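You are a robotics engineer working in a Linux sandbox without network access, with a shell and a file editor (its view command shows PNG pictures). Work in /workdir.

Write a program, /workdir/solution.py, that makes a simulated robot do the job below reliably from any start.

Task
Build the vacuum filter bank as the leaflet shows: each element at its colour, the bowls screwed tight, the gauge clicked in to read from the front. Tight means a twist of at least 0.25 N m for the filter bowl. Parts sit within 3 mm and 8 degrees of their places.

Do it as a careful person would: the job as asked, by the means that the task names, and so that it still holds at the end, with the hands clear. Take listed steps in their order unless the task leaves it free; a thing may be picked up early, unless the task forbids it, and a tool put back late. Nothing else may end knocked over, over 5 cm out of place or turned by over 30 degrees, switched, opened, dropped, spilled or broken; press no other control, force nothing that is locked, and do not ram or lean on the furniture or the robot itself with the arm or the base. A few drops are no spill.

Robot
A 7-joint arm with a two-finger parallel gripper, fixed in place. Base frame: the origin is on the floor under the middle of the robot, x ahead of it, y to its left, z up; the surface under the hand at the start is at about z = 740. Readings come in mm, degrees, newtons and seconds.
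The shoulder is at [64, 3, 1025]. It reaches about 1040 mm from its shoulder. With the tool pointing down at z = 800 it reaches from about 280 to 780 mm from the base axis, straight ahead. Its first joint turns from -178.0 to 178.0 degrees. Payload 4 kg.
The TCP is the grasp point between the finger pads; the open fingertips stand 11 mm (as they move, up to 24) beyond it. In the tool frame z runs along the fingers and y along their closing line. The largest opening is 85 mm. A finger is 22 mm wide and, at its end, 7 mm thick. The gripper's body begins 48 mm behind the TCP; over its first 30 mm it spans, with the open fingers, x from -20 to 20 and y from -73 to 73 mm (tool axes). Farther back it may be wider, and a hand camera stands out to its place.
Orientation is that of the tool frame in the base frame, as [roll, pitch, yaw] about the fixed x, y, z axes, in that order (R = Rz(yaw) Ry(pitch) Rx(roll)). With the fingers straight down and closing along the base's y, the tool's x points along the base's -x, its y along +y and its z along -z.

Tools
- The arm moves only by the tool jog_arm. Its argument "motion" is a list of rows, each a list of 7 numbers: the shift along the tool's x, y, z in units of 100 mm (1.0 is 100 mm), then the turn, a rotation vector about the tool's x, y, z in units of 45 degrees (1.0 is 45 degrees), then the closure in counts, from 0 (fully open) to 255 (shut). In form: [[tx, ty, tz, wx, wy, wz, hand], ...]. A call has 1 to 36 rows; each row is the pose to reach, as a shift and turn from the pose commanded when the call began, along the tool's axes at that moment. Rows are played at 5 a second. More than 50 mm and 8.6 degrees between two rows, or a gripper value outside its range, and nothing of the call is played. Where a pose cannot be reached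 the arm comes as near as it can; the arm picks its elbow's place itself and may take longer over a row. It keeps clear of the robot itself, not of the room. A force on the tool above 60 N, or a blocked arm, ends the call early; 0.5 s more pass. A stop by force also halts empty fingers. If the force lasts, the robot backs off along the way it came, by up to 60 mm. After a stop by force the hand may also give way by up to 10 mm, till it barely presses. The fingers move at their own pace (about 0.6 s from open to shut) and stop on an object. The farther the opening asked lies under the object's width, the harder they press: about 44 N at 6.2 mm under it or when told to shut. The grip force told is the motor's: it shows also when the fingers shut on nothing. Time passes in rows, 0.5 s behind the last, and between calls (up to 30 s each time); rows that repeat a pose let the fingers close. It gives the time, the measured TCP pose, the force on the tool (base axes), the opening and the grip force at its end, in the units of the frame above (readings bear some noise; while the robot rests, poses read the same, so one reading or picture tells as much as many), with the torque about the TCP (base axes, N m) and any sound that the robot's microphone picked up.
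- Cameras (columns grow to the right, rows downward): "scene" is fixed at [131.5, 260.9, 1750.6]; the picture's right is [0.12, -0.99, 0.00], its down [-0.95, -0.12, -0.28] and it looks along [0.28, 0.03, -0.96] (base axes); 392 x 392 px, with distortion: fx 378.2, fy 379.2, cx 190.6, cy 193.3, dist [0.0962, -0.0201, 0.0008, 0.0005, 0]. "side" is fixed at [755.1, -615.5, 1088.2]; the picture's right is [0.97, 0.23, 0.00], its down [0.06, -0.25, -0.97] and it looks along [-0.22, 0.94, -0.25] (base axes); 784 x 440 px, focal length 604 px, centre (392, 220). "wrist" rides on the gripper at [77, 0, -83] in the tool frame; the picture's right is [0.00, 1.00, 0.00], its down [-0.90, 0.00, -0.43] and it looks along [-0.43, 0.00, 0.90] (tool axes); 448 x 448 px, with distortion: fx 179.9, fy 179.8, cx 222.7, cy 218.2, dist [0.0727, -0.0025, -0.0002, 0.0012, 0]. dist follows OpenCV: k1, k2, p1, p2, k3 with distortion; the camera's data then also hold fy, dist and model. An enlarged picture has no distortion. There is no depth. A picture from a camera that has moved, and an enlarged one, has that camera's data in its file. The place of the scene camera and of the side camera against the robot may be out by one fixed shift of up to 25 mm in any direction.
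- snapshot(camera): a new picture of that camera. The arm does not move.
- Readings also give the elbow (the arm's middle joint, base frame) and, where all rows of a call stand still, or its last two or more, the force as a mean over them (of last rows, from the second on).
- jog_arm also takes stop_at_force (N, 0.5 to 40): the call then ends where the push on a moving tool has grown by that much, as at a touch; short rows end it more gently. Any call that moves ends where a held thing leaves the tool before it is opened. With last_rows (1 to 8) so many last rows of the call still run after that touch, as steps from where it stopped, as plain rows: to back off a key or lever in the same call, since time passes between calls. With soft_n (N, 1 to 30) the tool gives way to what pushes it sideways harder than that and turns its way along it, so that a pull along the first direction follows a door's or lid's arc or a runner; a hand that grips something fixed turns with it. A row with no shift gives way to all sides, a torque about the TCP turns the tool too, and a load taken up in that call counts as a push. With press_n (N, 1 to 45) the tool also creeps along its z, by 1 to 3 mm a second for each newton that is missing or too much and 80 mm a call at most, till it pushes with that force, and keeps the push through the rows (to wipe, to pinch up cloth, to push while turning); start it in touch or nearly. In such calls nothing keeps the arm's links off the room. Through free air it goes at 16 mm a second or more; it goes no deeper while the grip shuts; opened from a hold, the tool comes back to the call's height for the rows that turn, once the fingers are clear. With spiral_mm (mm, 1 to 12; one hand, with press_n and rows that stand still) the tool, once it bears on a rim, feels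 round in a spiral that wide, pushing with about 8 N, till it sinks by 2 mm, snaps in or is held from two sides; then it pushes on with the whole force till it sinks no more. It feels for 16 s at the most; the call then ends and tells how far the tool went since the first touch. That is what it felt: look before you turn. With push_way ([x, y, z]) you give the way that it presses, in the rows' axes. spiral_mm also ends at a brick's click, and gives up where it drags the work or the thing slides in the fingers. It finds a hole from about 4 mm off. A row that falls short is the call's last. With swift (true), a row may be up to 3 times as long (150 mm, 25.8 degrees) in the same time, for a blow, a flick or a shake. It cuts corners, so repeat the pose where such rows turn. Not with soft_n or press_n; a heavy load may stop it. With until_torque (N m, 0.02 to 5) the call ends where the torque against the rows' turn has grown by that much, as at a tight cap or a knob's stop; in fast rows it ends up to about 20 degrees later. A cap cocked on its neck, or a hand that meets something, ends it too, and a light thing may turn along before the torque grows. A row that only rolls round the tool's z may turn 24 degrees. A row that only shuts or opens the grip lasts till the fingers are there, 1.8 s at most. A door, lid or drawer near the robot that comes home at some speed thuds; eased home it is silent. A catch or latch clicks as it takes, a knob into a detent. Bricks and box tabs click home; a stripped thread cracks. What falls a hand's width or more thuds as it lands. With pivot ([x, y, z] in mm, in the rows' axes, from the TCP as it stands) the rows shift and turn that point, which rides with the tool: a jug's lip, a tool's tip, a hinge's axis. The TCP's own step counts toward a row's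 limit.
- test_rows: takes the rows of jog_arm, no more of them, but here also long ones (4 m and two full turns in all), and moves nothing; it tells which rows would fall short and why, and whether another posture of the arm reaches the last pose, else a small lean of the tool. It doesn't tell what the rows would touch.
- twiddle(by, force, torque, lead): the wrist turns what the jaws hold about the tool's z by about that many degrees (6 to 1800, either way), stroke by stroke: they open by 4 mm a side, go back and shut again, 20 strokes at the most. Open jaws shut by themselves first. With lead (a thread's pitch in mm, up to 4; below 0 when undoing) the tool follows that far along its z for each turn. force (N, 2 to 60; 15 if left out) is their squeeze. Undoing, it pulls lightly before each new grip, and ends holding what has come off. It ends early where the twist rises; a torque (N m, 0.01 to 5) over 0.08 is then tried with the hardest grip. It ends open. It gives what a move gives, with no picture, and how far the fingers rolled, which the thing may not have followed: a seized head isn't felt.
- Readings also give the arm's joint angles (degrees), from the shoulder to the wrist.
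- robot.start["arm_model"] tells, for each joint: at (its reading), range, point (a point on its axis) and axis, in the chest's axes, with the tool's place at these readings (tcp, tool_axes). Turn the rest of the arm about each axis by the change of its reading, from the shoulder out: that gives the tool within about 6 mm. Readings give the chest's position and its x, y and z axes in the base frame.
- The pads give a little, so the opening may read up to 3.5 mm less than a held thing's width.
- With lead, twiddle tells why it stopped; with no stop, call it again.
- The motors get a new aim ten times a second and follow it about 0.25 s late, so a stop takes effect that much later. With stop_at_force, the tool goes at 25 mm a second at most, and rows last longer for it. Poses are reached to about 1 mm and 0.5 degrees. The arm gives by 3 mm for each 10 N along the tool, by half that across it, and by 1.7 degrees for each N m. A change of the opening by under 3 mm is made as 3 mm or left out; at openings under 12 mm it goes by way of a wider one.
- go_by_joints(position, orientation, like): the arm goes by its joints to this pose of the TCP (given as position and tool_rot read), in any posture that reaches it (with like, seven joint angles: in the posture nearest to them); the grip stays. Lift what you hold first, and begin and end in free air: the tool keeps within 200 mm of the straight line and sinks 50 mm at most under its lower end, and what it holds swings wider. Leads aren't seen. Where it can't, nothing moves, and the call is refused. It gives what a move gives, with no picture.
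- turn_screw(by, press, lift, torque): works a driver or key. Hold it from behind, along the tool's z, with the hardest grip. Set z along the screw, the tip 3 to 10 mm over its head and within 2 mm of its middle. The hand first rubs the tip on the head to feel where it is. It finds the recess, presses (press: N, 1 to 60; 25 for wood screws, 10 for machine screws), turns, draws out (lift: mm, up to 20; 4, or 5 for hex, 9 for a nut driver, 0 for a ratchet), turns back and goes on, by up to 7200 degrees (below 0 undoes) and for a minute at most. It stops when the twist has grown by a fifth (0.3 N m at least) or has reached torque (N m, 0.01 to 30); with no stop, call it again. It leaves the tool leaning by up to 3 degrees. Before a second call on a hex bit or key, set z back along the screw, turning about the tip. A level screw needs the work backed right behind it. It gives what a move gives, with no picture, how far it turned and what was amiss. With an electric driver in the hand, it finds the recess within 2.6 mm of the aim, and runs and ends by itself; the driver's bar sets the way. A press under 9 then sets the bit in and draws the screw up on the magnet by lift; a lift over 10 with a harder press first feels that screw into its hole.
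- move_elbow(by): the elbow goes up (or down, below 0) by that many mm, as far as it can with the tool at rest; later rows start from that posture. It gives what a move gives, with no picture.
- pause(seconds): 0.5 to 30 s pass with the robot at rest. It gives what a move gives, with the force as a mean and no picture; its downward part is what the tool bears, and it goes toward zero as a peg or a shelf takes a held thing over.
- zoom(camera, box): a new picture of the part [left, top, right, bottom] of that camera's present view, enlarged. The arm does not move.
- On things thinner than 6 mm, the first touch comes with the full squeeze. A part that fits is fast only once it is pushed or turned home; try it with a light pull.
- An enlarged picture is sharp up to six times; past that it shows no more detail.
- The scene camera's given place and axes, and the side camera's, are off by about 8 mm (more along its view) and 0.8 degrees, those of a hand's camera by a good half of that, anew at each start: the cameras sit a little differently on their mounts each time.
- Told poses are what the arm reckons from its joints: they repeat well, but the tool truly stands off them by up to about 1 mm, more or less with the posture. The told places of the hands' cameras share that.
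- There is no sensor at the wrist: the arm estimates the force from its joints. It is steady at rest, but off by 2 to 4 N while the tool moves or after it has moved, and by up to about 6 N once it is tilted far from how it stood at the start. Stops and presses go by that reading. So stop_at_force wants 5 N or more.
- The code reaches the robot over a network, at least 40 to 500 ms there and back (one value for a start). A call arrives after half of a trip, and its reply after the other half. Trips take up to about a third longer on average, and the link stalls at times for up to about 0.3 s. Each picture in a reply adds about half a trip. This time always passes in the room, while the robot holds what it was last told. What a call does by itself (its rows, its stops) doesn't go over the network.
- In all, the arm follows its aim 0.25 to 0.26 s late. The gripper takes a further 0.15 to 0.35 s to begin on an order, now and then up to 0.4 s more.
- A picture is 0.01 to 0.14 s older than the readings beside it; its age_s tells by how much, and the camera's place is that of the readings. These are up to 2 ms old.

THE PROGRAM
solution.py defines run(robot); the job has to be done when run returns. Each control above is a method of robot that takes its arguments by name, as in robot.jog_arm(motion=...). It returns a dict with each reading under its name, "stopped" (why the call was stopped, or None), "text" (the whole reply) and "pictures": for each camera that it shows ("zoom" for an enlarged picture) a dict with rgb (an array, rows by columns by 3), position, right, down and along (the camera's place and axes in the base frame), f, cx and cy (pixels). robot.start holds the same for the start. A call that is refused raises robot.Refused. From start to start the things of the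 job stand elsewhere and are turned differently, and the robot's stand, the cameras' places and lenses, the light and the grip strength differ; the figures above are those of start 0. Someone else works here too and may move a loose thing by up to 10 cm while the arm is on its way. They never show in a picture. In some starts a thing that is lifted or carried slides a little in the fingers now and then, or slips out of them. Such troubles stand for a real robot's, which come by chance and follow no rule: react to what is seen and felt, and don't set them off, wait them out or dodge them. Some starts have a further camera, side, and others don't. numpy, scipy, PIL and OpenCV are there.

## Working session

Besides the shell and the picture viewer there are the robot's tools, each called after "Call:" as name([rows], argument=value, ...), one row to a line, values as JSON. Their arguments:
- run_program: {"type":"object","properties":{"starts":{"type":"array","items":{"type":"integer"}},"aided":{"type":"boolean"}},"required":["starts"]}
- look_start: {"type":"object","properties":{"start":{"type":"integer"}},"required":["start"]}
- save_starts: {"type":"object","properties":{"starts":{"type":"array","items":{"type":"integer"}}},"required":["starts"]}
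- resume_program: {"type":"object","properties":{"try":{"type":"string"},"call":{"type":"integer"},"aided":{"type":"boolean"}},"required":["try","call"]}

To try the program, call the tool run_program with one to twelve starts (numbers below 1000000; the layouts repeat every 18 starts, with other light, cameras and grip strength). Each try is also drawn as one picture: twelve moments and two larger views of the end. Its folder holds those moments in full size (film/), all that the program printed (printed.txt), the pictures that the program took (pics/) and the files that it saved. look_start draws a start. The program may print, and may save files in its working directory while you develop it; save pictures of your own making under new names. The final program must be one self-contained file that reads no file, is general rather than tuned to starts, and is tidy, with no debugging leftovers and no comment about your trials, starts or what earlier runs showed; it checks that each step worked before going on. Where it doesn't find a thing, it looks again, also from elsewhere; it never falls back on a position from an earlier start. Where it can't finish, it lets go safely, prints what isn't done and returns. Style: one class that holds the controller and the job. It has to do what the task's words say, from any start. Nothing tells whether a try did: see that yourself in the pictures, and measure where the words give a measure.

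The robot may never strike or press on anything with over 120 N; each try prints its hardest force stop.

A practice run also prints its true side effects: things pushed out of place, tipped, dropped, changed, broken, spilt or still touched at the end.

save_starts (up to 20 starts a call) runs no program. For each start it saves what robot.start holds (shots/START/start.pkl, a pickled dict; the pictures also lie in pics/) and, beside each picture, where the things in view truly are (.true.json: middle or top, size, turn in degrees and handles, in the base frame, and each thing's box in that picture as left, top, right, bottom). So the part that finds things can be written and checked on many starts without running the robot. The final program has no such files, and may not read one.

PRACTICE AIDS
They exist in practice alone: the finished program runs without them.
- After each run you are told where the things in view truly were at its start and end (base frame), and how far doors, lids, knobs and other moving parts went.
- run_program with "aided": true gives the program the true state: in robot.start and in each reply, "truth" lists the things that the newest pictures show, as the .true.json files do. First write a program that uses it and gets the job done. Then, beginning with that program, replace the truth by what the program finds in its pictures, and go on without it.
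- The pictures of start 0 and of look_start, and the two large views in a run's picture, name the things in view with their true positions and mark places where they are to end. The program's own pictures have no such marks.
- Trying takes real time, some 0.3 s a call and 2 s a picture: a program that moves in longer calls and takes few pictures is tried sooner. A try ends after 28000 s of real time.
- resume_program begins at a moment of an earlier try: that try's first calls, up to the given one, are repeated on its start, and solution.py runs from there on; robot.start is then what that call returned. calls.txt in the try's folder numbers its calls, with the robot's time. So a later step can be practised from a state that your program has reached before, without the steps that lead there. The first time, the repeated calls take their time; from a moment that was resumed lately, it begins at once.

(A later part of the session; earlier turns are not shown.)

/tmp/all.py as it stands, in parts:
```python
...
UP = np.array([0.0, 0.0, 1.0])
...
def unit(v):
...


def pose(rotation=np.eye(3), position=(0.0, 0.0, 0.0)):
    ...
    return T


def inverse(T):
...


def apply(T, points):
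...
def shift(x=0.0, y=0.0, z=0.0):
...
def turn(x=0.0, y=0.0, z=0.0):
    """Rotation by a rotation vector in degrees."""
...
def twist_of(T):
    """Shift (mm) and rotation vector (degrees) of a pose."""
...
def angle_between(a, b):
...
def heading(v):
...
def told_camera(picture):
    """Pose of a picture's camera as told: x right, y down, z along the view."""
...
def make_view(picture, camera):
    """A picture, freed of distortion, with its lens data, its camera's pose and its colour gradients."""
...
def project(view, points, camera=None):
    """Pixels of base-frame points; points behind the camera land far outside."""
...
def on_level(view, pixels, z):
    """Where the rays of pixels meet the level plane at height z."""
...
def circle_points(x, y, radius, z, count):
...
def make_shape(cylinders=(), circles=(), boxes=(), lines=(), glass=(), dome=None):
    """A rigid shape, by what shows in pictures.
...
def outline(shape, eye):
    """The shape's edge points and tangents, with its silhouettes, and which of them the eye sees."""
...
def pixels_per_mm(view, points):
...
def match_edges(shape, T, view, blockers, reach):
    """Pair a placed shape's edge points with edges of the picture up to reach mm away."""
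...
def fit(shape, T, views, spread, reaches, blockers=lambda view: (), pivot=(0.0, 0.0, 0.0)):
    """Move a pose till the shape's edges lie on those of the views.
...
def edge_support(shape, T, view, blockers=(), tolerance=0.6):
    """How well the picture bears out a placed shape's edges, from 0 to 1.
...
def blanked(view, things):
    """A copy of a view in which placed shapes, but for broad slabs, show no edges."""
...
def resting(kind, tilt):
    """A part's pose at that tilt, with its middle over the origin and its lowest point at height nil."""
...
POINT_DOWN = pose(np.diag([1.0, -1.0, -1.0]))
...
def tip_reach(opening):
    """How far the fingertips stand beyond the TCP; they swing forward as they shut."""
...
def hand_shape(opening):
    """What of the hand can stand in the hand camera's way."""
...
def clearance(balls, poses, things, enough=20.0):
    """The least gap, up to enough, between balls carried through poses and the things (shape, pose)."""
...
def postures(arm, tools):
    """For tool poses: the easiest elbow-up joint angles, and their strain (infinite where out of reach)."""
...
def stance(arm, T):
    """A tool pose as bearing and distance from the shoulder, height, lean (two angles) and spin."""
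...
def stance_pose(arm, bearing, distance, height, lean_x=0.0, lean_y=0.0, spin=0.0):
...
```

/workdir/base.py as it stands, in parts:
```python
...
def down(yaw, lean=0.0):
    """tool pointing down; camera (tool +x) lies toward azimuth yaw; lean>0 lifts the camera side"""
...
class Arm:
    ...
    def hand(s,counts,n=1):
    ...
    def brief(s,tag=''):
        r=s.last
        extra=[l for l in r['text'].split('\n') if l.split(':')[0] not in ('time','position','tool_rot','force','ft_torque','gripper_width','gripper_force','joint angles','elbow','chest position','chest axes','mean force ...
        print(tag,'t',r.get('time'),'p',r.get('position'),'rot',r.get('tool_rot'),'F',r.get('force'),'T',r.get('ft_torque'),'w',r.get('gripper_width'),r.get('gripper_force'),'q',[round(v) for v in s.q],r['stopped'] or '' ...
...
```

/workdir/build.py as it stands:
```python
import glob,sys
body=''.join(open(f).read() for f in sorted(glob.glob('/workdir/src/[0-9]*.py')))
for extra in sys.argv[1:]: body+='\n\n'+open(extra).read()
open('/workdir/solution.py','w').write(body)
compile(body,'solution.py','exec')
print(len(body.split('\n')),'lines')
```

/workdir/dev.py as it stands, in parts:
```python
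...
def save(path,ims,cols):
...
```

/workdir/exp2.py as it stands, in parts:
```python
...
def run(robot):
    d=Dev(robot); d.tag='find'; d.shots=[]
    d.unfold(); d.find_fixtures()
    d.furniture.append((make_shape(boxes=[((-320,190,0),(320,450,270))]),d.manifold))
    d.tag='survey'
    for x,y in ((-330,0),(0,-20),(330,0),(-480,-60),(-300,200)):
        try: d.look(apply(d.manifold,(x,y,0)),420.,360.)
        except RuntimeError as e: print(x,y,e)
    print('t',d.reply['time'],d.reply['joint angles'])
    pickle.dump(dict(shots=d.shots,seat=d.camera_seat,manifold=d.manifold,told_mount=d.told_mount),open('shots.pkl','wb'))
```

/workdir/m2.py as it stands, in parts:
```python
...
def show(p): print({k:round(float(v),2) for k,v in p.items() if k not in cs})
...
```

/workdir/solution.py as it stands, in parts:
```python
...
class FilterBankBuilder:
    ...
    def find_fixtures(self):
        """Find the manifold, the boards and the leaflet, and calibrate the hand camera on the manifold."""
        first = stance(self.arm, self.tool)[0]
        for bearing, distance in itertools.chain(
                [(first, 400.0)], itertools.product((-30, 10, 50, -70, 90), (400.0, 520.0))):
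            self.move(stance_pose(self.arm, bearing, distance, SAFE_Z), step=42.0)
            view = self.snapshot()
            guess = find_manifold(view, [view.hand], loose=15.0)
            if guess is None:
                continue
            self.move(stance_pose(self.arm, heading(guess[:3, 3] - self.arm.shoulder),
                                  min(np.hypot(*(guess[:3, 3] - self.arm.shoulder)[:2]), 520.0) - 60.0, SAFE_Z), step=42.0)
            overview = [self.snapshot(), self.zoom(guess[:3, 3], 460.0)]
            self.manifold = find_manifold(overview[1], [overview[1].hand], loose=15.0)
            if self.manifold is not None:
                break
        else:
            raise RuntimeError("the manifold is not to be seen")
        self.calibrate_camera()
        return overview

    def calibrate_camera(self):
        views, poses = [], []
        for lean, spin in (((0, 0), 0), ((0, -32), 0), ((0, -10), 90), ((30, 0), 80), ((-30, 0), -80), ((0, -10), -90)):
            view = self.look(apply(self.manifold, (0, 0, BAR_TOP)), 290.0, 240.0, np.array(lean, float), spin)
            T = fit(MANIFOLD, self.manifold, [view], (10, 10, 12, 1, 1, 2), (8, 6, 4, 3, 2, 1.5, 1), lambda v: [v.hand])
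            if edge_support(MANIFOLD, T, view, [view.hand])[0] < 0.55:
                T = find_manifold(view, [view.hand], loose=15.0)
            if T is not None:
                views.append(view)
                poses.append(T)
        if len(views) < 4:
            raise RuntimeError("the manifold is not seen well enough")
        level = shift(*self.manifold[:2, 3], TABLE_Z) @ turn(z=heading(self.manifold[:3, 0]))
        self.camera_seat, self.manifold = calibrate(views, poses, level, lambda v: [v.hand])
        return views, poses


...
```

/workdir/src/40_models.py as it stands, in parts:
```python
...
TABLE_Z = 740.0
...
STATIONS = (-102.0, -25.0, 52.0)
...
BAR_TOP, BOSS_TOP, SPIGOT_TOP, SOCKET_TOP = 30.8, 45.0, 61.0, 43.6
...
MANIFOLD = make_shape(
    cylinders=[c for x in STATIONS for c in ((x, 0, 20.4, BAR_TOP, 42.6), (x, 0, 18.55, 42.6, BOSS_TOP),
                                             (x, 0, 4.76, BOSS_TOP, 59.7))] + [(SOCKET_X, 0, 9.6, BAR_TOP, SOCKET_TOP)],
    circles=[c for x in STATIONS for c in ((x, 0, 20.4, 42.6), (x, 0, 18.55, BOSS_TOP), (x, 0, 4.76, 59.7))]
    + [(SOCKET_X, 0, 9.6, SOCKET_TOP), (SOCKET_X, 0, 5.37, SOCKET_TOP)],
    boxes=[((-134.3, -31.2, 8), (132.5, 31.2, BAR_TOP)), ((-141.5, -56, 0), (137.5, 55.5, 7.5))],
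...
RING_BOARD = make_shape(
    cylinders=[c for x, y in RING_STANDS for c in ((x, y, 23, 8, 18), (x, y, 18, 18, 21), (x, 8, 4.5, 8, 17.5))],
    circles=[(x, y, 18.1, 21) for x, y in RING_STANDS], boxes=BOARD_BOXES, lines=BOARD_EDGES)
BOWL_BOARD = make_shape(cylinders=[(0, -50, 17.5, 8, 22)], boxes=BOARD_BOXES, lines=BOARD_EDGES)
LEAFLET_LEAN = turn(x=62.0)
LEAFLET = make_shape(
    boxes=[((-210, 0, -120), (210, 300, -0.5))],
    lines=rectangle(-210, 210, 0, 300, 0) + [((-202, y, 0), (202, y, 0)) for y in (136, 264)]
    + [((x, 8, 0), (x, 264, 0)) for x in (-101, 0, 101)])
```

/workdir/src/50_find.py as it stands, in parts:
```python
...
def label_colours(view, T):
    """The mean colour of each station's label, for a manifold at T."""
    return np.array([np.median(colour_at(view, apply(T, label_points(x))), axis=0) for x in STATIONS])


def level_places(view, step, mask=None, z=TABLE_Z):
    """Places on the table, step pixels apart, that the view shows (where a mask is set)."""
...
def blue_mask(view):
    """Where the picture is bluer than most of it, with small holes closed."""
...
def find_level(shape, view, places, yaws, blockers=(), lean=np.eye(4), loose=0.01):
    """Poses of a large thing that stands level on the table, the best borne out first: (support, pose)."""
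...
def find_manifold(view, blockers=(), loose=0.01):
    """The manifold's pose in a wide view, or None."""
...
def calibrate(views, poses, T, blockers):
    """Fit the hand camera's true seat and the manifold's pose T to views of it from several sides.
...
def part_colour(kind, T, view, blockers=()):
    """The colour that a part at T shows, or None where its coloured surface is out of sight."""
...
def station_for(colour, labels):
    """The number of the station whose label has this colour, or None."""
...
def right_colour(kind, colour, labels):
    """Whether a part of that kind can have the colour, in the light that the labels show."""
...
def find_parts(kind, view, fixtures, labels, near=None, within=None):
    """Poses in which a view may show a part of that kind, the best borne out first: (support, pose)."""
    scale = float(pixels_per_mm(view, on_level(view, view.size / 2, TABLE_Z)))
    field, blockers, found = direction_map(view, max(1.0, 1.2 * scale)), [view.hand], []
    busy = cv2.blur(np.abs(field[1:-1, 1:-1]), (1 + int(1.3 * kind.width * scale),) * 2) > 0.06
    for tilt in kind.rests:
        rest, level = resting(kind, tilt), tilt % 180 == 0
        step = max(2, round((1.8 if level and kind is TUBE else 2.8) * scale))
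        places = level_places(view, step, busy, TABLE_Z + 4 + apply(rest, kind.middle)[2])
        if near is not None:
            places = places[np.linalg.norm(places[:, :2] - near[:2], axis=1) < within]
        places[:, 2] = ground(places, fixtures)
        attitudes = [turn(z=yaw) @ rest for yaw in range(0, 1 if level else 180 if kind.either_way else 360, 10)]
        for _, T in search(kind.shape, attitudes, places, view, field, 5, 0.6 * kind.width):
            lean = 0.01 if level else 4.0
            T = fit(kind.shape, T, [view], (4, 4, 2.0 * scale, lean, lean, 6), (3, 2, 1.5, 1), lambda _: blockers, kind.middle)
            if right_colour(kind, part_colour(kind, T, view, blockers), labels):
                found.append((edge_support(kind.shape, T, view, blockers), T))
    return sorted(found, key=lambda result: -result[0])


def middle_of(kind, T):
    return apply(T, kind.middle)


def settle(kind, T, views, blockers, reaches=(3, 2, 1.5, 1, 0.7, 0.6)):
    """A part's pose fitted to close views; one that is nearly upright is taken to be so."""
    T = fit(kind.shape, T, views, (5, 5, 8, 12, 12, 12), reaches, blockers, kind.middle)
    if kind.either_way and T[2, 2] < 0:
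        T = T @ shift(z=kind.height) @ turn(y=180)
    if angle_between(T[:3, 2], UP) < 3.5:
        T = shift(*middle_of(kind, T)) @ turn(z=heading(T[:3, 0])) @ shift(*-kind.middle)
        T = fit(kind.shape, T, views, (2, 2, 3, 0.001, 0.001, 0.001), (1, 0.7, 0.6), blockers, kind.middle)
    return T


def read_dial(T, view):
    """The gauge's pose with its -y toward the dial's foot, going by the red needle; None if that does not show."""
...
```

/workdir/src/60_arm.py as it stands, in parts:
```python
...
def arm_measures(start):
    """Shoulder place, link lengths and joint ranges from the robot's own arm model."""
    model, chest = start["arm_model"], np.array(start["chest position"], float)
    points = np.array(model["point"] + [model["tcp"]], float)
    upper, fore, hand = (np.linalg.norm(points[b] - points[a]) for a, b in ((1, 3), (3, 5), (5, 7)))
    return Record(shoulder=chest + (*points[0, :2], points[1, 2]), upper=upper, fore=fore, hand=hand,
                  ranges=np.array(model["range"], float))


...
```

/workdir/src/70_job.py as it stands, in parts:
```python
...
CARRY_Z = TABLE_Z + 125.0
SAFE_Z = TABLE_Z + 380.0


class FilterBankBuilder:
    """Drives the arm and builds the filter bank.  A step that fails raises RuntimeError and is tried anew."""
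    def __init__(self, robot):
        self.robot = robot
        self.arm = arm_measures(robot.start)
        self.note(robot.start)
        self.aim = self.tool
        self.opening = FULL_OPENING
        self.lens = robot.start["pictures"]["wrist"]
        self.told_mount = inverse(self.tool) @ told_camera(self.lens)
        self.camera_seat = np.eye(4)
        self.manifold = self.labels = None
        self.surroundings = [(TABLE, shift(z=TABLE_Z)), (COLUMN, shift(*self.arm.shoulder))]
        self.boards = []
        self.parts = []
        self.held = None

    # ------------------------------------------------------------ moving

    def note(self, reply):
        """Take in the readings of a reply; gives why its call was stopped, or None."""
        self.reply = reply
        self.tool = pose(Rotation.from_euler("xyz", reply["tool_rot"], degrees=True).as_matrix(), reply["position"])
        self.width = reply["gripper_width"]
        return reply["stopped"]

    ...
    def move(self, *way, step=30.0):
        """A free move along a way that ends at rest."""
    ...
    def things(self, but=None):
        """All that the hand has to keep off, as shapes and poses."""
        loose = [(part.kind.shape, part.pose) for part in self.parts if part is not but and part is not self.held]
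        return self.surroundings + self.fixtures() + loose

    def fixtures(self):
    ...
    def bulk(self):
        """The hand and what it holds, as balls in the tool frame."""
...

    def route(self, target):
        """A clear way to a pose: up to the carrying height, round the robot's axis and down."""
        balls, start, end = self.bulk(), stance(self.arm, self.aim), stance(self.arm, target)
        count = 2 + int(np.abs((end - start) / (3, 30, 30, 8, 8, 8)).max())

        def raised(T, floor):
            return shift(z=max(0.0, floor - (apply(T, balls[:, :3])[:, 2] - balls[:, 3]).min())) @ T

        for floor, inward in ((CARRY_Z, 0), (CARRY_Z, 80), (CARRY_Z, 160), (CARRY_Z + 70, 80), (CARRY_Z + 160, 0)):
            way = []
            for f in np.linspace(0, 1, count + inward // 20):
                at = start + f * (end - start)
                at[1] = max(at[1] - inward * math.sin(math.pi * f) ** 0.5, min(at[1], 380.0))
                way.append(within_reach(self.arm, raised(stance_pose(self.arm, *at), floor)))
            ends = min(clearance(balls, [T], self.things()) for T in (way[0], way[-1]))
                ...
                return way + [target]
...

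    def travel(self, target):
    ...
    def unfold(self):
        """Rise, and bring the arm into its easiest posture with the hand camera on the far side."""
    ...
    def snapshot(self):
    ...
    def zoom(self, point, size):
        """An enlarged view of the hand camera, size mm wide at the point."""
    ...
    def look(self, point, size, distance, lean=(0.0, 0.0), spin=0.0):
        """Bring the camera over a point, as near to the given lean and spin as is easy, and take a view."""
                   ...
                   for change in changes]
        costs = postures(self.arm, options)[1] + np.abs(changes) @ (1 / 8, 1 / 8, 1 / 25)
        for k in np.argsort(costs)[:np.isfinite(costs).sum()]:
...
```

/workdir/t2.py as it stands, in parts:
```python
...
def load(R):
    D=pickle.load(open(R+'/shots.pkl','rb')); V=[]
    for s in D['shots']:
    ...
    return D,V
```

```bash
cd /workdir; cat > src/45_parts.py <<'E'


def make_kind(name, shape, paint, rests, width, wall, bites, entry, seat, either_way=False):
    """A kind of part.

    paint: circles (radius, z) on the surface that bears its colour.  rests: the tilts that it can come to rest in.
    width, wall: its width between the jaws and the stretch of its axis that has this width.
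    bites: where on its axis the pads take it and how far their tips pass that point, the best first.
    entry, seat: the heights of its foot, on the manifold, where it meets its mate and where it is home.
    either_way: its two ends are alike.
    """
    skin = [circle_points(0, 0, r, z, 16) for _, _, r, bottom, top in (*shape.cylinders, *shape.glass)
            for z in np.linspace(bottom, top, 2 + int((top - bottom) / 10))]
    height = shape.bounds[1, 2]
    return Record(name=name, shape=shape, paint=np.concatenate([circle_points(0, 0, r, z, 24) for r, z in paint]),
                  rests=rests, width=width, wall=wall, bites=bites, entry=entry, seat=seat, either_way=either_way,
                  height=height, middle=height / 2 * UP, skin=np.concatenate(skin),
                  other_way=shift(z=height) @ turn(y=180), size=float(np.linalg.norm(np.ptp(shape.bounds, axis=0)[1:])))


def hollow(outer, inner, height):
    return make_shape(cylinders=[(0, 0, outer, 0, height)],
                      circles=[(0, 0, r, z) for r in (outer, inner) for z in (0, height)])


RING = make_kind(
    "seal ring", hollow(26.0, 20.8, 5.0), paint=[(23.4, 0), (23.4, 5)], rests=(0,), either_way=True,
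    width=52.0, wall=(0, 5), bites=[(2.5, 3.7), (2.5, 1.8)], entry=BOSS_TOP, seat=BAR_TOP)
TUBE = make_kind(
    "core tube", hollow(8.0, 5.2, 50.0), paint=[(6.5, 0), (6.5, 50)], rests=(0, 90), either_way=True,
    width=16.0, wall=(0, 50), bites=[(37, 10), (34, 4), (32, 1), (32, -2), (20, 0)], entry=SPIGOT_TOP, seat=BOSS_TOP)
ELEMENT = make_kind(
    "filter element", hollow(16.45, 8.7, 42.0), paint=[(12.5, 0), (16.2, 21), (12.5, 42)], rests=(0, 90), either_way=True,
    width=32.9, wall=(0, 42), bites=[(31, 10), (29, 4)], entry=BOSS_TOP + TUBE.height, seat=BOSS_TOP)
BOWL = make_kind(
    "filter bowl",
    make_shape(cylinders=[(0, 0, 25.8, 0, 12.1)], glass=[(0, 0, 24.5, 12.1, 60), (0, 0, 22, 60, 68.4)],
               dome=(15.5, 60, 9), circles=[(0, 0, r, z) for r in (25.8, 21.0) for z in (0, 12.1)]),
    paint=[(23.4, 0), (25.8, 6), (23.4, 12.1)], rests=(0, 91, 180),
    width=49.0, wall=(13, 60), bites=[(47, 9), (40, 8)], entry=BOSS_TOP + TUBE.height, seat=BAR_TOP + RING.height)
GAUGE = make_kind(
    "vacuum gauge",
    make_shape(cylinders=[(0, 0, 20, 17.5, 34), (0, 0, 18, 34, 35), (0, 0, 7, 11, 17.5), (0, 0, 4.9, 0, 11)],
               circles=[(0, 0, 18, 35), (0, 0, 20, 34), (0, 0, 20, 17.5), (0, 0, 4.9, 0)]),
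    paint=[(5, 35), (12, 35)], rests=(0, 50, 90, 180),
    width=40.0, wall=(17.5, 34), bites=[(26, 10), (26, 5)], entry=SOCKET_TOP, seat=SOCKET_TOP - 11.0)
NEEDLE_AT_REST = 210.0


def middle_of(kind, T):
    return apply(T, kind.middle)


def set_on_origin(kind, T):
    """The shift that brings a part's middle over the origin and its lowest point to height nil."""
    return shift(*-middle_of(kind, T)[:2], -apply(T, kind.skin)[:, 2].min())
E
python3 - <<'E'
s=open('/workdir/src/50_find.py').read()
s=s.replace('''def middle_of(kind, T):
    return apply(T, kind.middle)


''','')
s=s.replace("rest, level = resting(kind, tilt), tilt % 180 == 0","rest, level = set_on_origin(kind, turn(y=tilt)) @ turn(y=tilt), tilt % 180 == 0")
s=s.replace("T = T @ shift(z=kind.height) @ turn(y=180)","T = T @ kind.other_way")
s=s.replace("found.append((edge_support(kind.shape, T, view, blockers), T))","found.append((edge_support(kind.shape, T, view, blockers) * (1 - tilt / 900), T))")
open('/workdir/src/50_find.py','w').write(s)
s=open('/workdir/src/70_job.py').read()
a=s.index("        costs = postures(self.arm, options)[1] + np.abs(changes)")
s=s[:a]+'''        k = self.easiest(options, np.abs(changes) @ (1 / 8, 1 / 8, 1 / 25),
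                         lambda k: clearance(self.bulk(), [options[k]], self.things(), 30.0) - 18.0)
        if k is None:
            raise RuntimeError("no place to look from")
        self.travel(options[k])
        return self.zoom(point, size)
'''
s=s.replace('''    def route(self, target):''','''    def easiest(self, poses, costs, room):
        """The number of the best pose, by its cost, the arm's strain and room(number) in mm; None if none will do."""
        costs = np.asarray(costs) + postures(self.arm, poses)[1]
        best, least = None, np.inf
        for k in np.argsort(costs):
            if costs[k] >= least:
                break
            gap = room(k)
            total = costs[k] + 4.0 * max(0.0, 1.0 - gap / 8.0) ** 2
            if gap > 0 and total < least:
                best, least = k, total
        return best

    def route(self, target):''')
s=s.replace('''        loose = [(part.kind.shape, part.pose) for part in self.parts if part is not but and part is not self.held]
        return self.surroundings + self.fixtures() + loose
''','''        return self.surroundings + self.fixtures() + self.standing(but)

    def standing(self, but=None):
        return [(part.kind.shape, part.pose) for part in self.parts if part is not but and part is not self.held]
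''')
open('/workdir/src/70_job.py','w').write(s)
E
cat > src/65_grip.py <<'E'


# ---------------------------------------------------------------- ways to hold a part

PAD_HALF_WIDTH, PAD_LENGTH = 11.0, 36.0
JAW_PLAY = 11.0
STEEPEST = 77.0


def grips_for(kind):
    """Ways to take an upright part across its axis: (tool pose in the part's frame, lean from the axis, cost)."""
    low, high = kind.wall
    axis, tips, grips = np.linspace(low, high, 50)[:, None] * UP, tip_reach(kind.width), []
    for lean, (rank, (at, depth)) in itertools.product(range(-150, 151, 15), enumerate(kind.bites)):
        grip = shift(z=at) @ turn(y=lean) @ POINT_DOWN @ shift(z=depth - tips)
        x, _, z = apply(inverse(grip), axis).T
        on_pad = (np.abs(x) < PAD_HALF_WIDTH) & (z < tips) & (z > tips - PAD_LENGTH)
        if on_pad.mean() >= min(10.0 / (high - low), 0.75):
            grips.append((grip, abs(lean), 0.5 * rank))
    return grips


def slant(tool):
    """How far the fingers point off straight down."""
    return angle_between(tool[:3, 2], -UP)


def presenting(kind, in_hand, lying=False):
    """The tool pose that stands a held part on the origin, or lays it there."""
    axis = (POINT_DOWN @ in_hand)[:3, 2]
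    goal = unit(axis * (1, 1, 0)) if lying else UP
    tool = turn(*unit(np.cross(axis, goal)) * angle_between(axis, goal)) @ POINT_DOWN
    return set_on_origin(kind, tool @ in_hand) @ tool


def facing_hand(kind, in_hand):
    """A held part's pose, named so that a part with like ends has its top toward the hand."""
    return in_hand @ kind.other_way if kind.either_way and in_hand[2, 2] > 0 else in_hand
E
cat > src/75_scene.py <<'E'

    # ------------------------------------------------------------ the fixed things

    def locate_manifold(self):
        """Look round from high up till the manifold is found."""
        first = stance(self.arm, self.tool)[0]
        for bearing, distance in [(first, 400.0), *itertools.product((-30, 10, 50, -70, 90), (420.0, 540.0))]:
            self.move(stance_pose(self.arm, bearing, distance, SAFE_Z), step=42.0)
            view = self.snapshot()
            guess = find_manifold(view, [view.hand], loose=15.0)
            if guess is not None:
                bearing, distance = stance(self.arm, guess)[:2]
                self.move(stance_pose(self.arm, bearing, np.clip(distance - 60.0, 330.0, 520.0), SAFE_Z), step=42.0)
                view = self.zoom(guess[:3, 3], 440.0)
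                self.manifold = find_manifold(view, [view.hand], loose=15.0)
                if self.manifold is not None:
                    return
        raise RuntimeError("the manifold is not to be seen")

    def calibrate_camera(self):
        """View the manifold from all round, to learn how the hand camera truly sits and what the labels' colours are."""
        views, poses = [], []
        for lean, spin in (((0, 0), 0), ((0, -32), 0), ((0, -10), 90), ((30, 0), 80), ((-30, 0), -80), ((0, -10), -90)):
            view = self.look(apply(self.manifold, (0, 0, BAR_TOP)), 290.0, 240.0, lean, spin)
            T = fit(MANIFOLD, self.manifold, [view], (10, 10, 12, 1, 1, 2), (8, 6, 4, 3, 2, 1.5, 1), lambda v: [v.hand])
            if edge_support(MANIFOLD, T, view, [view.hand]) < 0.5:
                T = find_manifold(view, [view.hand], loose=15.0)
            if T is not None:
                views.append(view)
                poses.append(T)
        if len(views) < 4:
            raise RuntimeError("the manifold is not seen well enough")
        level = shift(*self.manifold[:2, 3], TABLE_Z) @ turn(z=heading(self.manifold[:3, 0]))
        self.camera_seat, self.manifold = calibrate(views, poses, level, lambda v: [v.hand])
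        self.labels = np.median([label_colours(view, self.manifold) for view in views], axis=0)

    def locate_leaflet(self):
        """Find the leaflet, which stands tall enough to be in the hand's way."""
        for x in (0, -250, 250):
            view = self.look(apply(self.manifold, (x, 240, 60)), 620.0, 470.0, (0, -28))
            yaws = heading(self.manifold[:3, 0]) + np.arange(-45, 46, 3)
            found = find_level(LEAFLET, view, level_places(view, 5), yaws, [view.hand], LEAFLET_LEAN)
            if found and found[0][0] > 0.4:
                self.surroundings.append((LEAFLET, found[0][1]))
                return

    def note_board(self, view):
        """Add a parts board that the view shows, if it is a new one."""
        view = blanked(view, [(MANIFOLD, self.manifold)])
        yaws = heading(self.manifold[:3, 0]) + np.arange(-45, 46, 3)
        for support, T in find_level(BOWL_BOARD, view, level_places(view, 7, blue_mask(view)), yaws, [view.hand])[:1]:
            if support > 0.5 and all(np.linalg.norm(T[:3, 3] - known[:3, 3]) > 200 for _, known in self.boards):
                has_stands = edge_support(RING_BOARD, T, view, [view.hand], 1.5) > 0.8 * support
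                self.boards.append((RING_BOARD if has_stands else BOWL_BOARD, T))

    # ------------------------------------------------------------ the parts

    def lacking(self, kind):
        return (1 if kind is GAUGE else len(STATIONS)) - sum(part.kind is kind for part in self.parts)

    def without_known(self, view, kind, but=None):
        """The view with what is known already blanked out; a ring may lie right on a fixed thing."""
        fixed = self.surroundings[2:] + ([] if kind is RING or self.thorough else self.fixtures())
        return blanked(view, fixed + self.standing(but))

    def survey(self, kinds, first=None):
        """Look over the table, near the point first to begin with, till no part of these kinds is lacking."""
        rounds = [apply(self.manifold, [(x, y, 0) for x, y in spots]) for spots in SURVEY_SPOTS]
        for spots in ([] if first is None else [[first]]) + rounds:
            if not any(self.lacking(kind) for kind in kinds):
                return
            views = []
            for spot in spots:
                try:
                    views.append(self.look(spot, 440.0, 380.0, (0, -8)))
                except RuntimeError as trouble:
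                    print(f"skipped a look: {trouble}")
                    continue
                if len(self.boards) < 2:
                    self.note_board(views[-1])
            for kind in kinds:
                self.collect(kind, views)

    def collect(self, kind, views):
        """Examine the likeliest sightings of a kind in wide views, till none of it is lacking."""
        if not self.lacking(kind):
            return
        sightings = [sighting for view in views for sighting in
                     find_parts(kind, self.without_known(view, kind), self.fixtures(), self.labels)]
        tried = []
        for support, T in sorted(sightings, key=lambda sighting: -sighting[0]):
            middle = middle_of(kind, T)
            taken = tried + [middle_of(part.kind, part.pose) for part in self.parts if not part.placed]
            if support < 0.42 or not self.lacking(kind) or len(tried) > 6:
                break
            if all(np.linalg.norm((middle - other)[:2]) > 0.4 * kind.width + 8 for other in taken):
                tried.append(middle)
                self.examine(kind, middle)

    def examine(self, kind, middle):
        """Look closely from two sides; a part of that kind that is there joins the known ones.  Gives it, or None."""
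        size = kind.size + 65.0
        first = self.without_known(self.look(middle, size, 215.0, (22, -12)), kind)
        sightings = find_parts(kind, first, self.fixtures(), self.labels, middle, 30.0)[:4]
        if not sightings or sightings[0][0] < 0.35:
            return None
        views = [first, self.without_known(self.look(middle_of(kind, sightings[0][1]), size, 215.0, (-22, -12)), kind)]
        poses = [settle(kind, T, views, lambda v: [v.hand]) for _, T in sightings]
        supports = [np.mean([edge_support(kind.shape, T, v, [v.hand], 0.5) for v in views]) for T in poses]
        T = poses[int(np.argmax(supports))]
        colours = [part_colour(kind, T, view, [view.hand]) for view in views]
        if max(supports) < 0.45 or not all(right_colour(kind, colour, self.labels) for colour in colours):
            return None
        part = Record(kind=kind, pose=T, views=views, placed=False, station=None, dial_read=False)
        if kind is ELEMENT:
            part.station = station_for(np.mean(colours, axis=0), self.labels)
            if part.station is None or any(other.kind is kind and other.station == part.station for other in self.parts):
                return None
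        if kind is GAUGE:
            readings = [reading for reading in (read_dial(T, view) for view in views) if reading is not None]
            if readings:
                part.pose, part.dial_read = readings[0], True
            elif T[2, 2] > 0.9:
                return None
        self.parts.append(part)
        return part
E
python3 - <<'E'
s=open('/workdir/src/70_job.py').read()
s=s.replace("SAFE_Z = TABLE_Z + 380.0\n","""SAFE_Z = TABLE_Z + 380.0
SURVEY_SPOTS = ([(-330, 10), (330, 10), (0, -10)], [(-480, -40), (-380, 240), (-60, 130)],
                [(380, 240), (560, 0)], [(-280, -170), (280, -170)], [(-700, 100), (-560, 400), (640, 300)])
""")
s=s.replace("        self.held = None\n","        self.held = None\n        self.thorough = False\n")
open('/workdir/src/70_job.py','w').write(s)
E
cat > devlog.py <<'E'
import pickle, time, traceback
def P(T): return '%s %s'%(np.round(T[:3,3],1).tolist(), np.round(twist_of(T)[1],1).tolist())
def overlay(view,items,scale=1):
    im=cv2.resize(np.clip(view.rgb*(150/np.percentile(view.rgb,85)),0,255).astype(np.uint8),None,fx=scale,fy=scale,interpolation=cv2.INTER_CUBIC)
    for shape,T in items:
        Pt,Tn,vis=outline(shape,apply(inverse(T),view.camera[:3,3]))
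        for u in project(view,apply(T,Pt[vis])):
            if np.abs(u).max()<5000: cv2.circle(im,tuple(int(round(x)) for x in (u+0.5)*scale-0.5),1,(255,0,255),-1)
    return im
class Dev(FilterBankBuilder):
    def __init__(self,robot):
        self.shots=[]; self.tag='start'; super().__init__(robot)
    def say(self,*a): print('[%5.0f #%d]'%(self.reply['time'],len(self.shots)-1),*a)
    def view_of(self,pic):
        v=super().view_of(pic); v.n=len(self.shots)
        self.shots.append(dict(pic=pic,width=self.width,tag=self.tag,manifold=self.manifold,boards=list(self.boards),parts=[(p.kind.name,p.pose,p.placed) for p in self.parts],held=self.held and (self.held.kind.name,self.held.in_hand))); return v
    def note(self,reply):
        r=super().note(reply)
        extra=[l for l in reply['text'].split('\n') if l.split(':')[0] not in ('time','position','tool_rot','force','ft_torque','gripper_width','gripper_force','joint angles','elbow','chest position','chest axes','mean force',"joints allow a turn about the tool's z of",'truth')]
        if (r or extra) and reply['time']>0: self.say('   !',reply['position'],'F',reply['force'],'w',reply['gripper_width'],' | '.join(extra)[:300] or r)
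        return r
    def calibrate_camera(self):
        self.tag='cal'; super().calibrate_camera(); self.say('seat',P(self.camera_seat),'manifold',P(self.manifold))
    def locate_leaflet(self):
        self.tag='leaf'; super().locate_leaflet(); self.say('leaflet',[(T[:2,3].round(),round(heading(T[:3,0]))) for _,T in self.surroundings[2:]])
    def survey(self,kinds,first=None):
        self.tag='survey'; super().survey(kinds,first); self.say('survey: boards',[(s is RING_BOARD,T[:2,3].round()) for s,T in self.boards],'lacking',[self.lacking(k) for k in (RING,TUBE,ELEMENT,BOWL,GAUGE)])
    def examine(self,kind,middle):
        self.tag='examine'; p=super().examine(kind,middle); self.tag='survey'
        self.say('examine',kind.name,middle.round(),'->',p and (middle_of(kind,p.pose).round(1).tolist(),'tilt',round(angle_between(p.pose[:3,2],UP),1),[round(edge_support(kind.shape,p.pose,v,[v.hand],.5),2) for v in p.views],p.station,p.dial_read and round(heading(p.pose[:3,0]),1)))
        return p
    def dump(self):
        pickle.dump(dict(shots=self.shots,seat=self.camera_seat,manifold=self.manifold,told_mount=self.told_mount,labels=self.labels,boards=self.boards,surroundings=self.surroundings),open('shots.pkl','wb'))
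E
cat > exp3.py <<'E'
def run(robot):
    d=Dev(robot)
    try:
        d.unfold(); d.locate_manifold(); d.calibrate_camera(); d.locate_leaflet()
        d.survey((RING,ELEMENT,GAUGE,BOWL,TUBE))
    except Exception: traceback.print_exc()
    d.dump()
E
python3 build.py devlog.py exp3.py
```

```text
1161 lines
```

Call:
run_program(starts=[10,4])

```text
start 10: the program ran to its end; ended at 112 s after 41 calls; force stops 0; side effects: none; picture: runs/010_start10/film.png
truly, at the start (base frame, mm): filter manifold middle [447.0, -92.0, 770.0], turned -95.0 degrees; seal ring middle [382.0, 305.0, 760.0], turned 90.0 degrees; core tube middle [330.0, 304.0, 773.0], turned 171.0 degrees; white filter element middle [512.0, 167.0, 769.0], turned 44.0 degrees; seal ring middle [382.0, 220.0, 760.0], turned 90.0 degrees; core tube middle [456.0, 220.0, 773.0], turned 90.0 degrees; yellow filter element middle [531.0, 340.0, 769.0], turned 50.0 degrees; seal ring middle [382.0, 135.0, 760.0], turned 90.0 degrees; core tube middle [630.0, 66.0, 765.0], turned 76.0 degrees; green filter element middle [528.0, 220.0, 769.0], turned 90.0 degrees; filter bowl middle [503.0, -315.0, 782.0], turned 90.0 degrees; filter bowl middle [503.0, -400.0, 782.0], turned 90.0 degrees; filter bowl middle [503.0, -485.0, 782.0], turned 90.0 degrees; vacuum gauge middle [398.0, -400.0, 768.0], turned -90.0 degrees; parts board middle [448.0, 220.0, 750.0], turned -90.0 degrees; leaflet middle [783.0, -86.0, 873.0], turned -87.0 degrees
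truly, at the end (base frame, mm): filter manifold middle [447.0, -92.0, 770.0], turned -95.0 degrees; seal ring middle [382.0, 305.0, 760.0], turned 90.0 degrees; core tube middle [330.0, 304.0, 773.0], turned 171.0 degrees; white filter element middle [512.0, 167.0, 769.0], turned 44.0 degrees; seal ring middle [382.0, 220.0, 760.0], turned 90.0 degrees; core tube middle [456.0, 220.0, 773.0], turned 90.0 degrees; yellow filter element middle [531.0, 340.0, 769.0], turned 50.0 degrees; seal ring middle [382.0, 135.0, 760.0], turned 90.0 degrees; core tube middle [630.0, 66.0, 765.0], turned 76.0 degrees; green filter element middle [528.0, 220.0, 769.0], turned 90.0 degrees; filter bowl middle [503.0, -315.0, 782.0], turned 90.0 degrees; filter bowl middle [503.0, -400.0, 782.0], turned 90.0 degrees; filter bowl middle [503.0, -485.0, 782.0], turned 90.0 degrees; vacuum gauge middle [398.0, -400.0, 768.0], turned -90.0 degrees; parts board middle [448.0, 220.0, 750.0], turned -90.0 degrees
[   86 #13] seat [-3.5, 1.0, 1.6] [-0.1, 0.1, 0.7] manifold [454.9, -16.2, 739.8] [0.0, -0.1, -96.0]
[   90 #14] leaflet [(array([690., -91.]), -88)]
[  112 #18]    ! [303.6, 250.0, 884.6] F [0.0, -0.3, -0.3] w 85.1 out of reach, approached as far as the arm can: row 7 (row 7: joint 1 at its end (1 is at the shoulder); short by 18.0 mm and 8.0 degrees)
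Traceback (most recent call last):
  File "solution.py", line 1158, in run
    d.survey((RING,ELEMENT,GAUGE,BOWL,TUBE))
    ~~~~~~~~^^^^^^^^^^^^^^^^^^^^^^^^^^^^^^^^
  File "solution.py", line 1145, in survey
    self.tag='survey'; super().survey(kinds,first); self.say('survey: boards',[(s is RING_BOARD,T[:2,3].round()) for s,T in self.boards],'lacking',[self.lacking(k) for k in (RING,TUBE,ELEMENT,BOWL,GAUGE)])
                       ~~~~~~~~~~~~~~^^^^^^^^^^^^^
  File "solution.py", line 1072, in survey
    self.collect(kind, views)
    ~~~~~~~~~~~~^^^^^^^^^^^^^
  File "solution.py", line 1088, in collect
    self.examine(kind, middle)
    ~~~~~~~~~~~~^^^^^^^^^^^^^^
  File "solution.py", line 1147, in examine
    self.tag='examine'; p=super().examine(kind,middle); self.tag='survey'
                          ~~~~~~~~~~~~~~~^^^^^^^^^^^^^
  File "solution.py", line 1097, in examine
    views = [first, self.without_known(self.look(middle_of(kind, sightings[0][1]), size, 215.0, (-22, -12)), kind)]
                                       ~~~~~~~~~^^^^^^^^^^^^^^^^^^^^^^^^^^^^^^^^^^^^^^^^^^^^^^^^^^^^^^^^^^^
  File "solution.py", line 989, in look
    self.travel(options[k])
    ~~~~~~~~~~~^^^^^^^^^^^^
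  File "solution.py", line 946, in travel
    self.move(*self.route(target), step=30.0 if self.held else 42.0)
    ~~~~~~~~~^^^^^^^^^^^^^^^^^^^^^^^^^^^^^^^^^^^^^^^^^^^^^^^^^^^^^^^
  File "solution.py", line 885, in move
    raise RuntimeError(f"a move ended early ({stop})")
RuntimeError: a move ended early (out of reach)

start 4: the program ran to its end; ended at 317 s after 142 calls; force stops 0; side effects: none; picture: runs/010_start4/film.png
truly, at the start (base frame, mm): filter manifold middle [423.0, 355.0, 770.0], turned -41.0 degrees; seal ring middle [90.0, 592.0, 760.0], turned 135.0 degrees; core tube middle [258.0, 727.0, 747.0], turned 135.0 degrees; white filter element middle [346.0, 546.0, 769.0], turned -121.0 degrees; seal ring middle [150.0, 532.0, 760.0], turned 135.0 degrees; core tube middle [201.0, 622.0, 773.0], turned -126.0 degrees; yellow filter element middle [150.0, 737.0, 765.0], turned 112.0 degrees; seal ring middle [210.0, 472.0, 760.0], turned 135.0 degrees; core tube middle [391.0, 607.0, 765.0], turned -41.0 degrees; green filter element middle [274.0, 610.0, 769.0], turned -38.0 degrees; filter bowl middle [606.0, 234.0, 773.0], turned -124.0 degrees; filter bowl middle [678.0, 174.0, 782.0], turned 145.0 degrees; filter bowl middle [747.0, 125.0, 782.0], turned 145.0 degrees; vacuum gauge middle [622.0, 123.0, 765.0], turned -79.0 degrees; parts board middle [197.0, 578.0, 750.0], turned -45.0 degrees
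truly, at the end (base frame, mm): filter manifold middle [423.0, 355.0, 770.0], turned -41.0 degrees; seal ring middle [90.0, 592.0, 760.0], turned 135.0 degrees; core tube middle [258.0, 727.0, 747.0], turned 135.0 degrees; white filter element middle [346.0, 546.0, 769.0], turned -121.0 degrees; seal ring middle [150.0, 532.0, 760.0], turned 135.0 degrees; core tube middle [201.0, 622.0, 773.0], turned -126.0 degrees; yellow filter element middle [150.0, 737.0, 765.0], turned 112.0 degrees; seal ring middle [210.0, 472.0, 760.0], turned 135.0 degrees; core tube middle [391.0, 607.0, 765.0], turned -41.0 degrees; green filter element middle [274.0, 610.0, 769.0], turned -38.0 degrees; filter bowl middle [606.0, 234.0, 773.0], turned -124.0 degrees; filter bowl middle [678.0, 174.0, 782.0], turned 145.0 degrees; filter bowl middle [747.0, 125.0, 782.0], turned 145.0 degrees; vacuum gauge middle [622.0, 123.0, 765.0], turned -79.0 degrees; parts board middle [197.0, 578.0, 750.0], turned -45.0 degrees
[   40 #7] seat [-0.1, 4.2, -10.5] [-0.2, -0.2, 0.0] manifold [423.1, 352.9, 740.0] [-0.1, 0.0, -41.6]
[   45 #8] leaflet [(array([631., 478.]), -35)]
[   67 #13] examine seal ring [210. 469. 758.] -> ([210.0, 470.3, 760.7], 'tilt', 0.0, [0.81, 0.84], None, False)
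[   74 #15] examine seal ring [150. 530. 757.] -> ([150.3, 530.3, 760.4], 'tilt', 0.0, [0.8, 0.75], None, False)
[   81 #17] examine seal ring [ 89. 590. 759.] -> ([90.4, 590.6, 760.0], 'tilt', 0.0, [0.84, 0.89], None, False)
[   90 #19] examine filter element [274. 609. 766.] -> ([273.7, 608.8, 768.6], 'tilt', 0.0, [0.78, 0.77], 2, False)
[   97 #21] examine filter element [348. 544. 764.] -> ([346.5, 544.4, 768.5], 'tilt', 0.0, [0.81, 0.77], 0, False)
[  116 #23] examine vacuum gauge [619. 122. 765.] -> ([620.5, 122.0, 766.3], 'tilt', 0.0, [0.73, 0.65], None, -79.0)
[  129 #25] examine filter bowl [604. 232. 775.] -> ([605.0, 232.1, 773.6], 'tilt', 91.0, [0.69, 0.7], None, False)
[  136 #27] examine filter bowl [741. 124. 779.] -> ([745.5, 124.4, 783.6], 'tilt', 0.0, [0.59, 0.65], None, False)
[  143 #29] examine filter bowl [674. 172. 779.] -> ([676.2, 173.3, 783.9], 'tilt', 0.0, [0.6, 0.64], None, False)
[  153 #31] examine core tube [201. 621. 770.] -> ([200.9, 621.0, 772.2], 'tilt', 0.0, [0.73, 0.72], None, False)
[  168 #35] examine filter element [ 46. 583. 764.] -> None
[  178 #37] examine core tube [391. 605. 763.] -> ([391.3, 605.3, 764.4], 'tilt', 0.0, [0.74, 0.77], None, False)
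[  182 #38] examine core tube [ 45. 595. 756.] -> None
[  190 #40] examine core tube [574. 525. 748.] -> None
[  194 #41] examine core tube [528. 623. 751.] -> None
[  210 #45] examine filter element [792. 381. 756.] -> None
[  213 #46] examine filter element [639. 256. 764.] -> None
[  220 #48] examine filter element [802. 416. 760.] -> None
[  229 #50] examine core tube [786. 400. 748.] -> None
[  232 #51] examine core tube [640. 249. 756.] -> None
[  236 #52] examine core tube [793. 154. 757.] -> None
[  243 #54] examine core tube [785. 378. 748.] -> None
[  267 #58] examine core tube [-28. 479. 746.] -> None
[  275 #60] examine core tube [-39. 493. 746.] -> None
[  283 #62] examine core tube [-14. 468. 748.] -> None
[  308 #67] examine filter element [148. 739. 761.] -> None
[  317 #69] examine core tube [-198.  684.  747.] -> None
[  317 #69] survey: boards [(True, array([197., 576.])), (False, array([644., 129.]))] lacking [0, 1, 1, 0, 0]
```

```bash
cd /workdir; cat > t2.py <<'E'
exec(open('/workdir/dev.py').read())
KN={k.name:k for k in (RING,TUBE,ELEMENT,BOWL,GAUGE)}
def load(R):
    if not R.startswith('runs'): R=glob.glob('/workdir/runs/'+R)[-1]
    D=pickle.load(open(R+'/shots.pkl','rb')); V=[]
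    for s in D['shots']:
        v=make_view(s['pic'],told_camera(s['pic'])@D['seat']); v.told=told_camera(s['pic']); v.tag=s['tag']; v.tool=v.told@inverse(D['told_mount']); v.hand=(hand_shape(s['width']),v.tool); v.shot=s; V.append(v)
    return D,V
E
cat > show.py <<'E'
# show.py RUN cols n n n...   overlays what was known at the next shot
exec(open('/workdir/t2.py').read())
D,V=load(sys.argv[1]); ims=[]
for a in sys.argv[3:]:
    n=int(a.rstrip('r')); v=V[n]; s=V[min(n+1,len(V)-1)].shot; items=[]
    if not a.endswith('r'):
        items=[(KN[k].shape,T) for k,T,_ in s['parts']]+D['surroundings'][2:]
        if s['manifold'] is not None: items.append((MANIFOLD,s['manifold']))
    im=overlay(v,items,1); cv2.putText(im,'%d %s'%(n,v.tag),(4,16),0,0.55,(255,255,0),2); ims.append(im)
save('/workdir/v/a.png',ims,int(sys.argv[2]))
E
python3 show.py 010_start4 4 8 9r 32r 33r 34r 67r 40r 57r; head -30 runs/010_start10/calls.txt | tr '\n' ';'; ls runs/010_start10/
```

```text
1 2.1 s jog_arm;2 9.3 s go_by_joints;3 10.6 s jog_arm;4 10.8 s snapshot;5 16.8 s jog_arm;6 17.0 s snapshot;7 24.5 s jog_arm;8 24.7 s zoom;9 30.0 s jog_arm;10 30.2 s snapshot;11 37.8 s jog_arm;12 38.0 s snapshot;13 43.0 s jog_arm;14 43.2 s snapshot;15 49.8 s jog_arm;16 50.0 s snapshot;17 57.2 s jog_arm;18 57.4 s zoom;19 62.7 s jog_arm;20 62.9 s zoom;21 67.2 s jog_arm;22 67.5 s zoom;23 69.2 s jog_arm;24 69.4 s zoom;25 72.2 s jog_arm;26 72.4 s zoom;27 79.2 s jog_arm;28 79.4 s zoom;29 85.5 s jog_arm;30 85.7 s zoom;calls.txt
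film
film.png
pics
printed.txt
shots.pkl
solution.py
```

View /workdir/v/a.png

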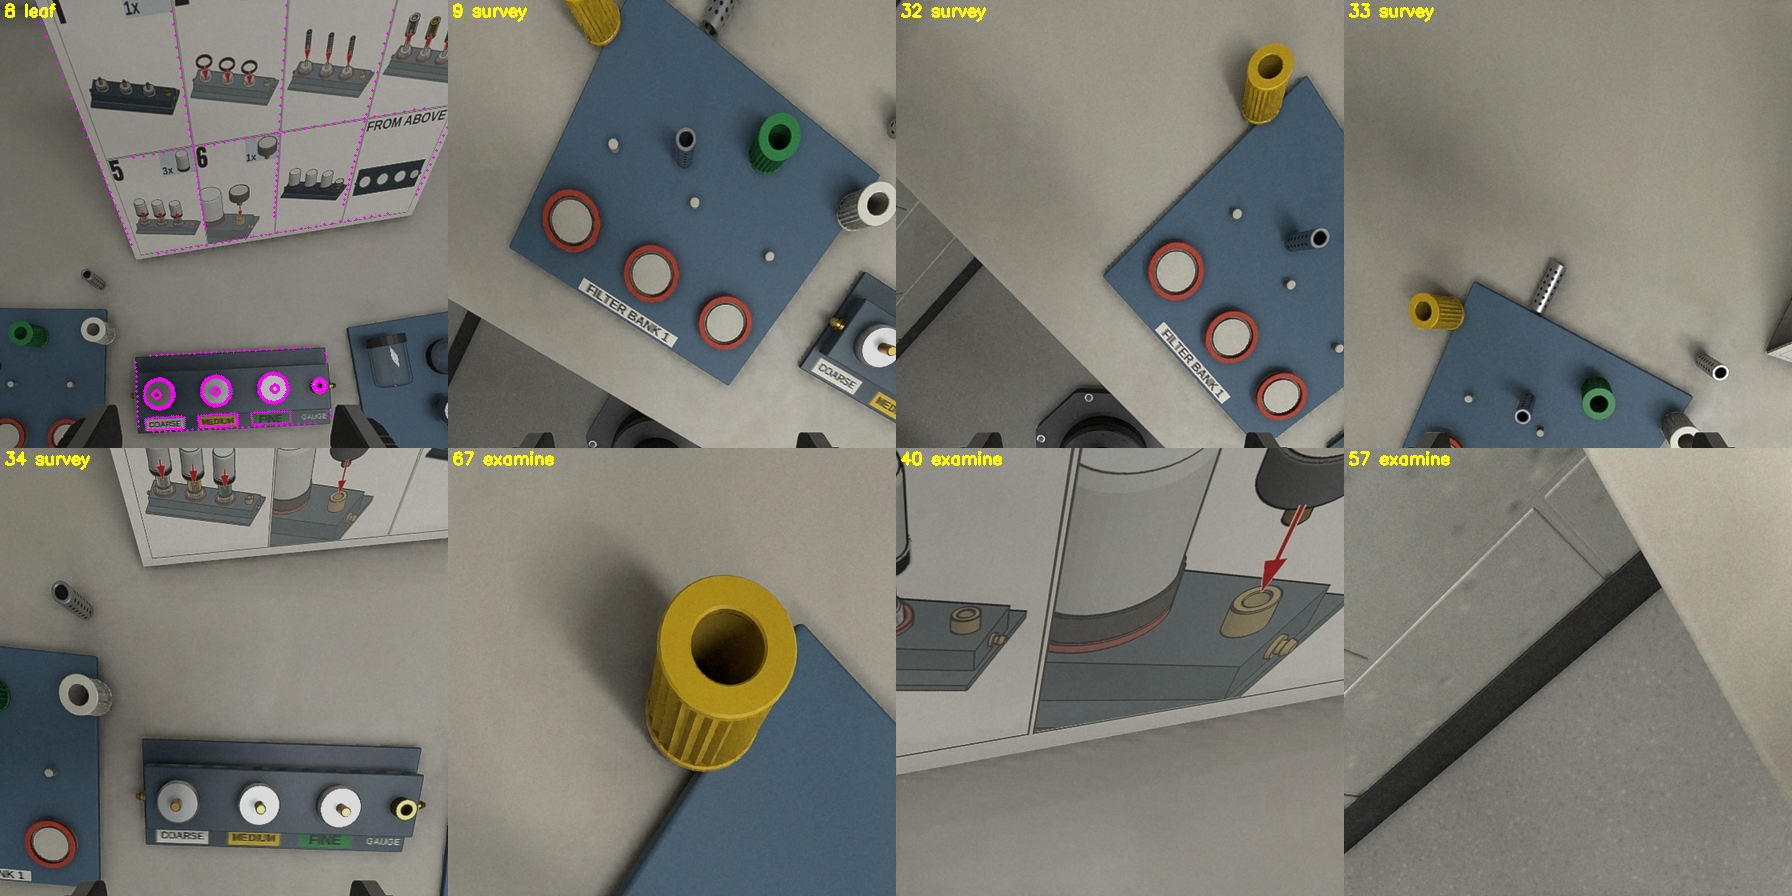

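```bash
cd /workdir; python3 - <<'E'
exec(open('t2.py').read())
D,V=load('010_start4'); v=V[33]; fx=D['boards']+[(MANIFOLD,D['manifold'])]
ims=[]
r=find_parts(TUBE,blanked(v,fx),fx,D['labels'],np.array([258,727,748.]),30); print([(round(s,2),middle_of(TUBE,T).round(),round(angle_between(T[:3,2],UP))) for s,T in r])
T=shift(258,725.5,748)@turn(z=135)@turn(y=90)@shift(z=-25)
for TT in (r[0][1],T):
    m=match_edges(TUBE,TT,v,[],0.9); print(edge_support(TUBE,TT,v),np.round(m.weights,1),np.round(m.offsets,1))
    im=overlay(v,[(TUBE,TT)],5); u=(project(v,middle_of(TUBE,TT))*5).astype(int); ims.append(im[u[1]-220:u[1]+220,u[0]-220:u[0]+220])
print(v.faint)
save('v/a.png',ims,4)
D,V=load('010_start10')
for v in V[:9]:
    print(v.tag,v.tool[:3,3].round(),v.size,[(round(s,2),T[:3,3].round().tolist(),round(heading(T[:3,0]))) for s,T in find_level(MANIFOLD,v,level_places(v,max(2,int(5*pixels_per_mm(v,on_level(v,v.centre,740)))),blue_mask(v),760),range(0,360,5),[v.hand],loose=15)[:3]])
E
```

```text
[(0.49, array([257., 729., 748.]), 90), (0.31, array([244., 716., 765.]), 0), (0.3, array([246., 744., 748.]), 89), (0.29, array([238., 735., 748.]), 89), (0.29, array([259., 731., 765.]), 0), (0.29, array([270., 742., 765.]), 0), (0.24, array([252., 724., 765.]), 0), (0.2, array([255., 743., 748.]), 90), (0.17, array([236., 728., 765.]), 0), (0.16, array([255., 739., 748.]), 90)]Traceback (most recent call last):
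  File "<stdin>", line 7, in <module>
  File "/tmp/all.py", line 247, in match_edges
    points, tangents, share = visible_edges(shape, T, view, blockers)
                              ~~~~~~~~~~~~~^^^^^^^^^^^^^^^^^^^^^^^^^^
  File "/tmp/all.py", line 206, in visible_edges
    points, tangents, seen = outline(shape, apply(inverse(T), view.camera[:3, 3]))
                             ~~~~~~~^^^^^^^^^^^^^^^^^^^^^^^^^^^^^^^^^^^^^^^^^^^^^^
  File "/tmp/all.py", line 170, in outline
    points, tangents = [shape.points], [shape.tangents]
                        ^^^^^^^^^^^^
AttributeError: 'types.SimpleNamespace' object has no attribute 'points'. Did you mean: 'paint'?
```

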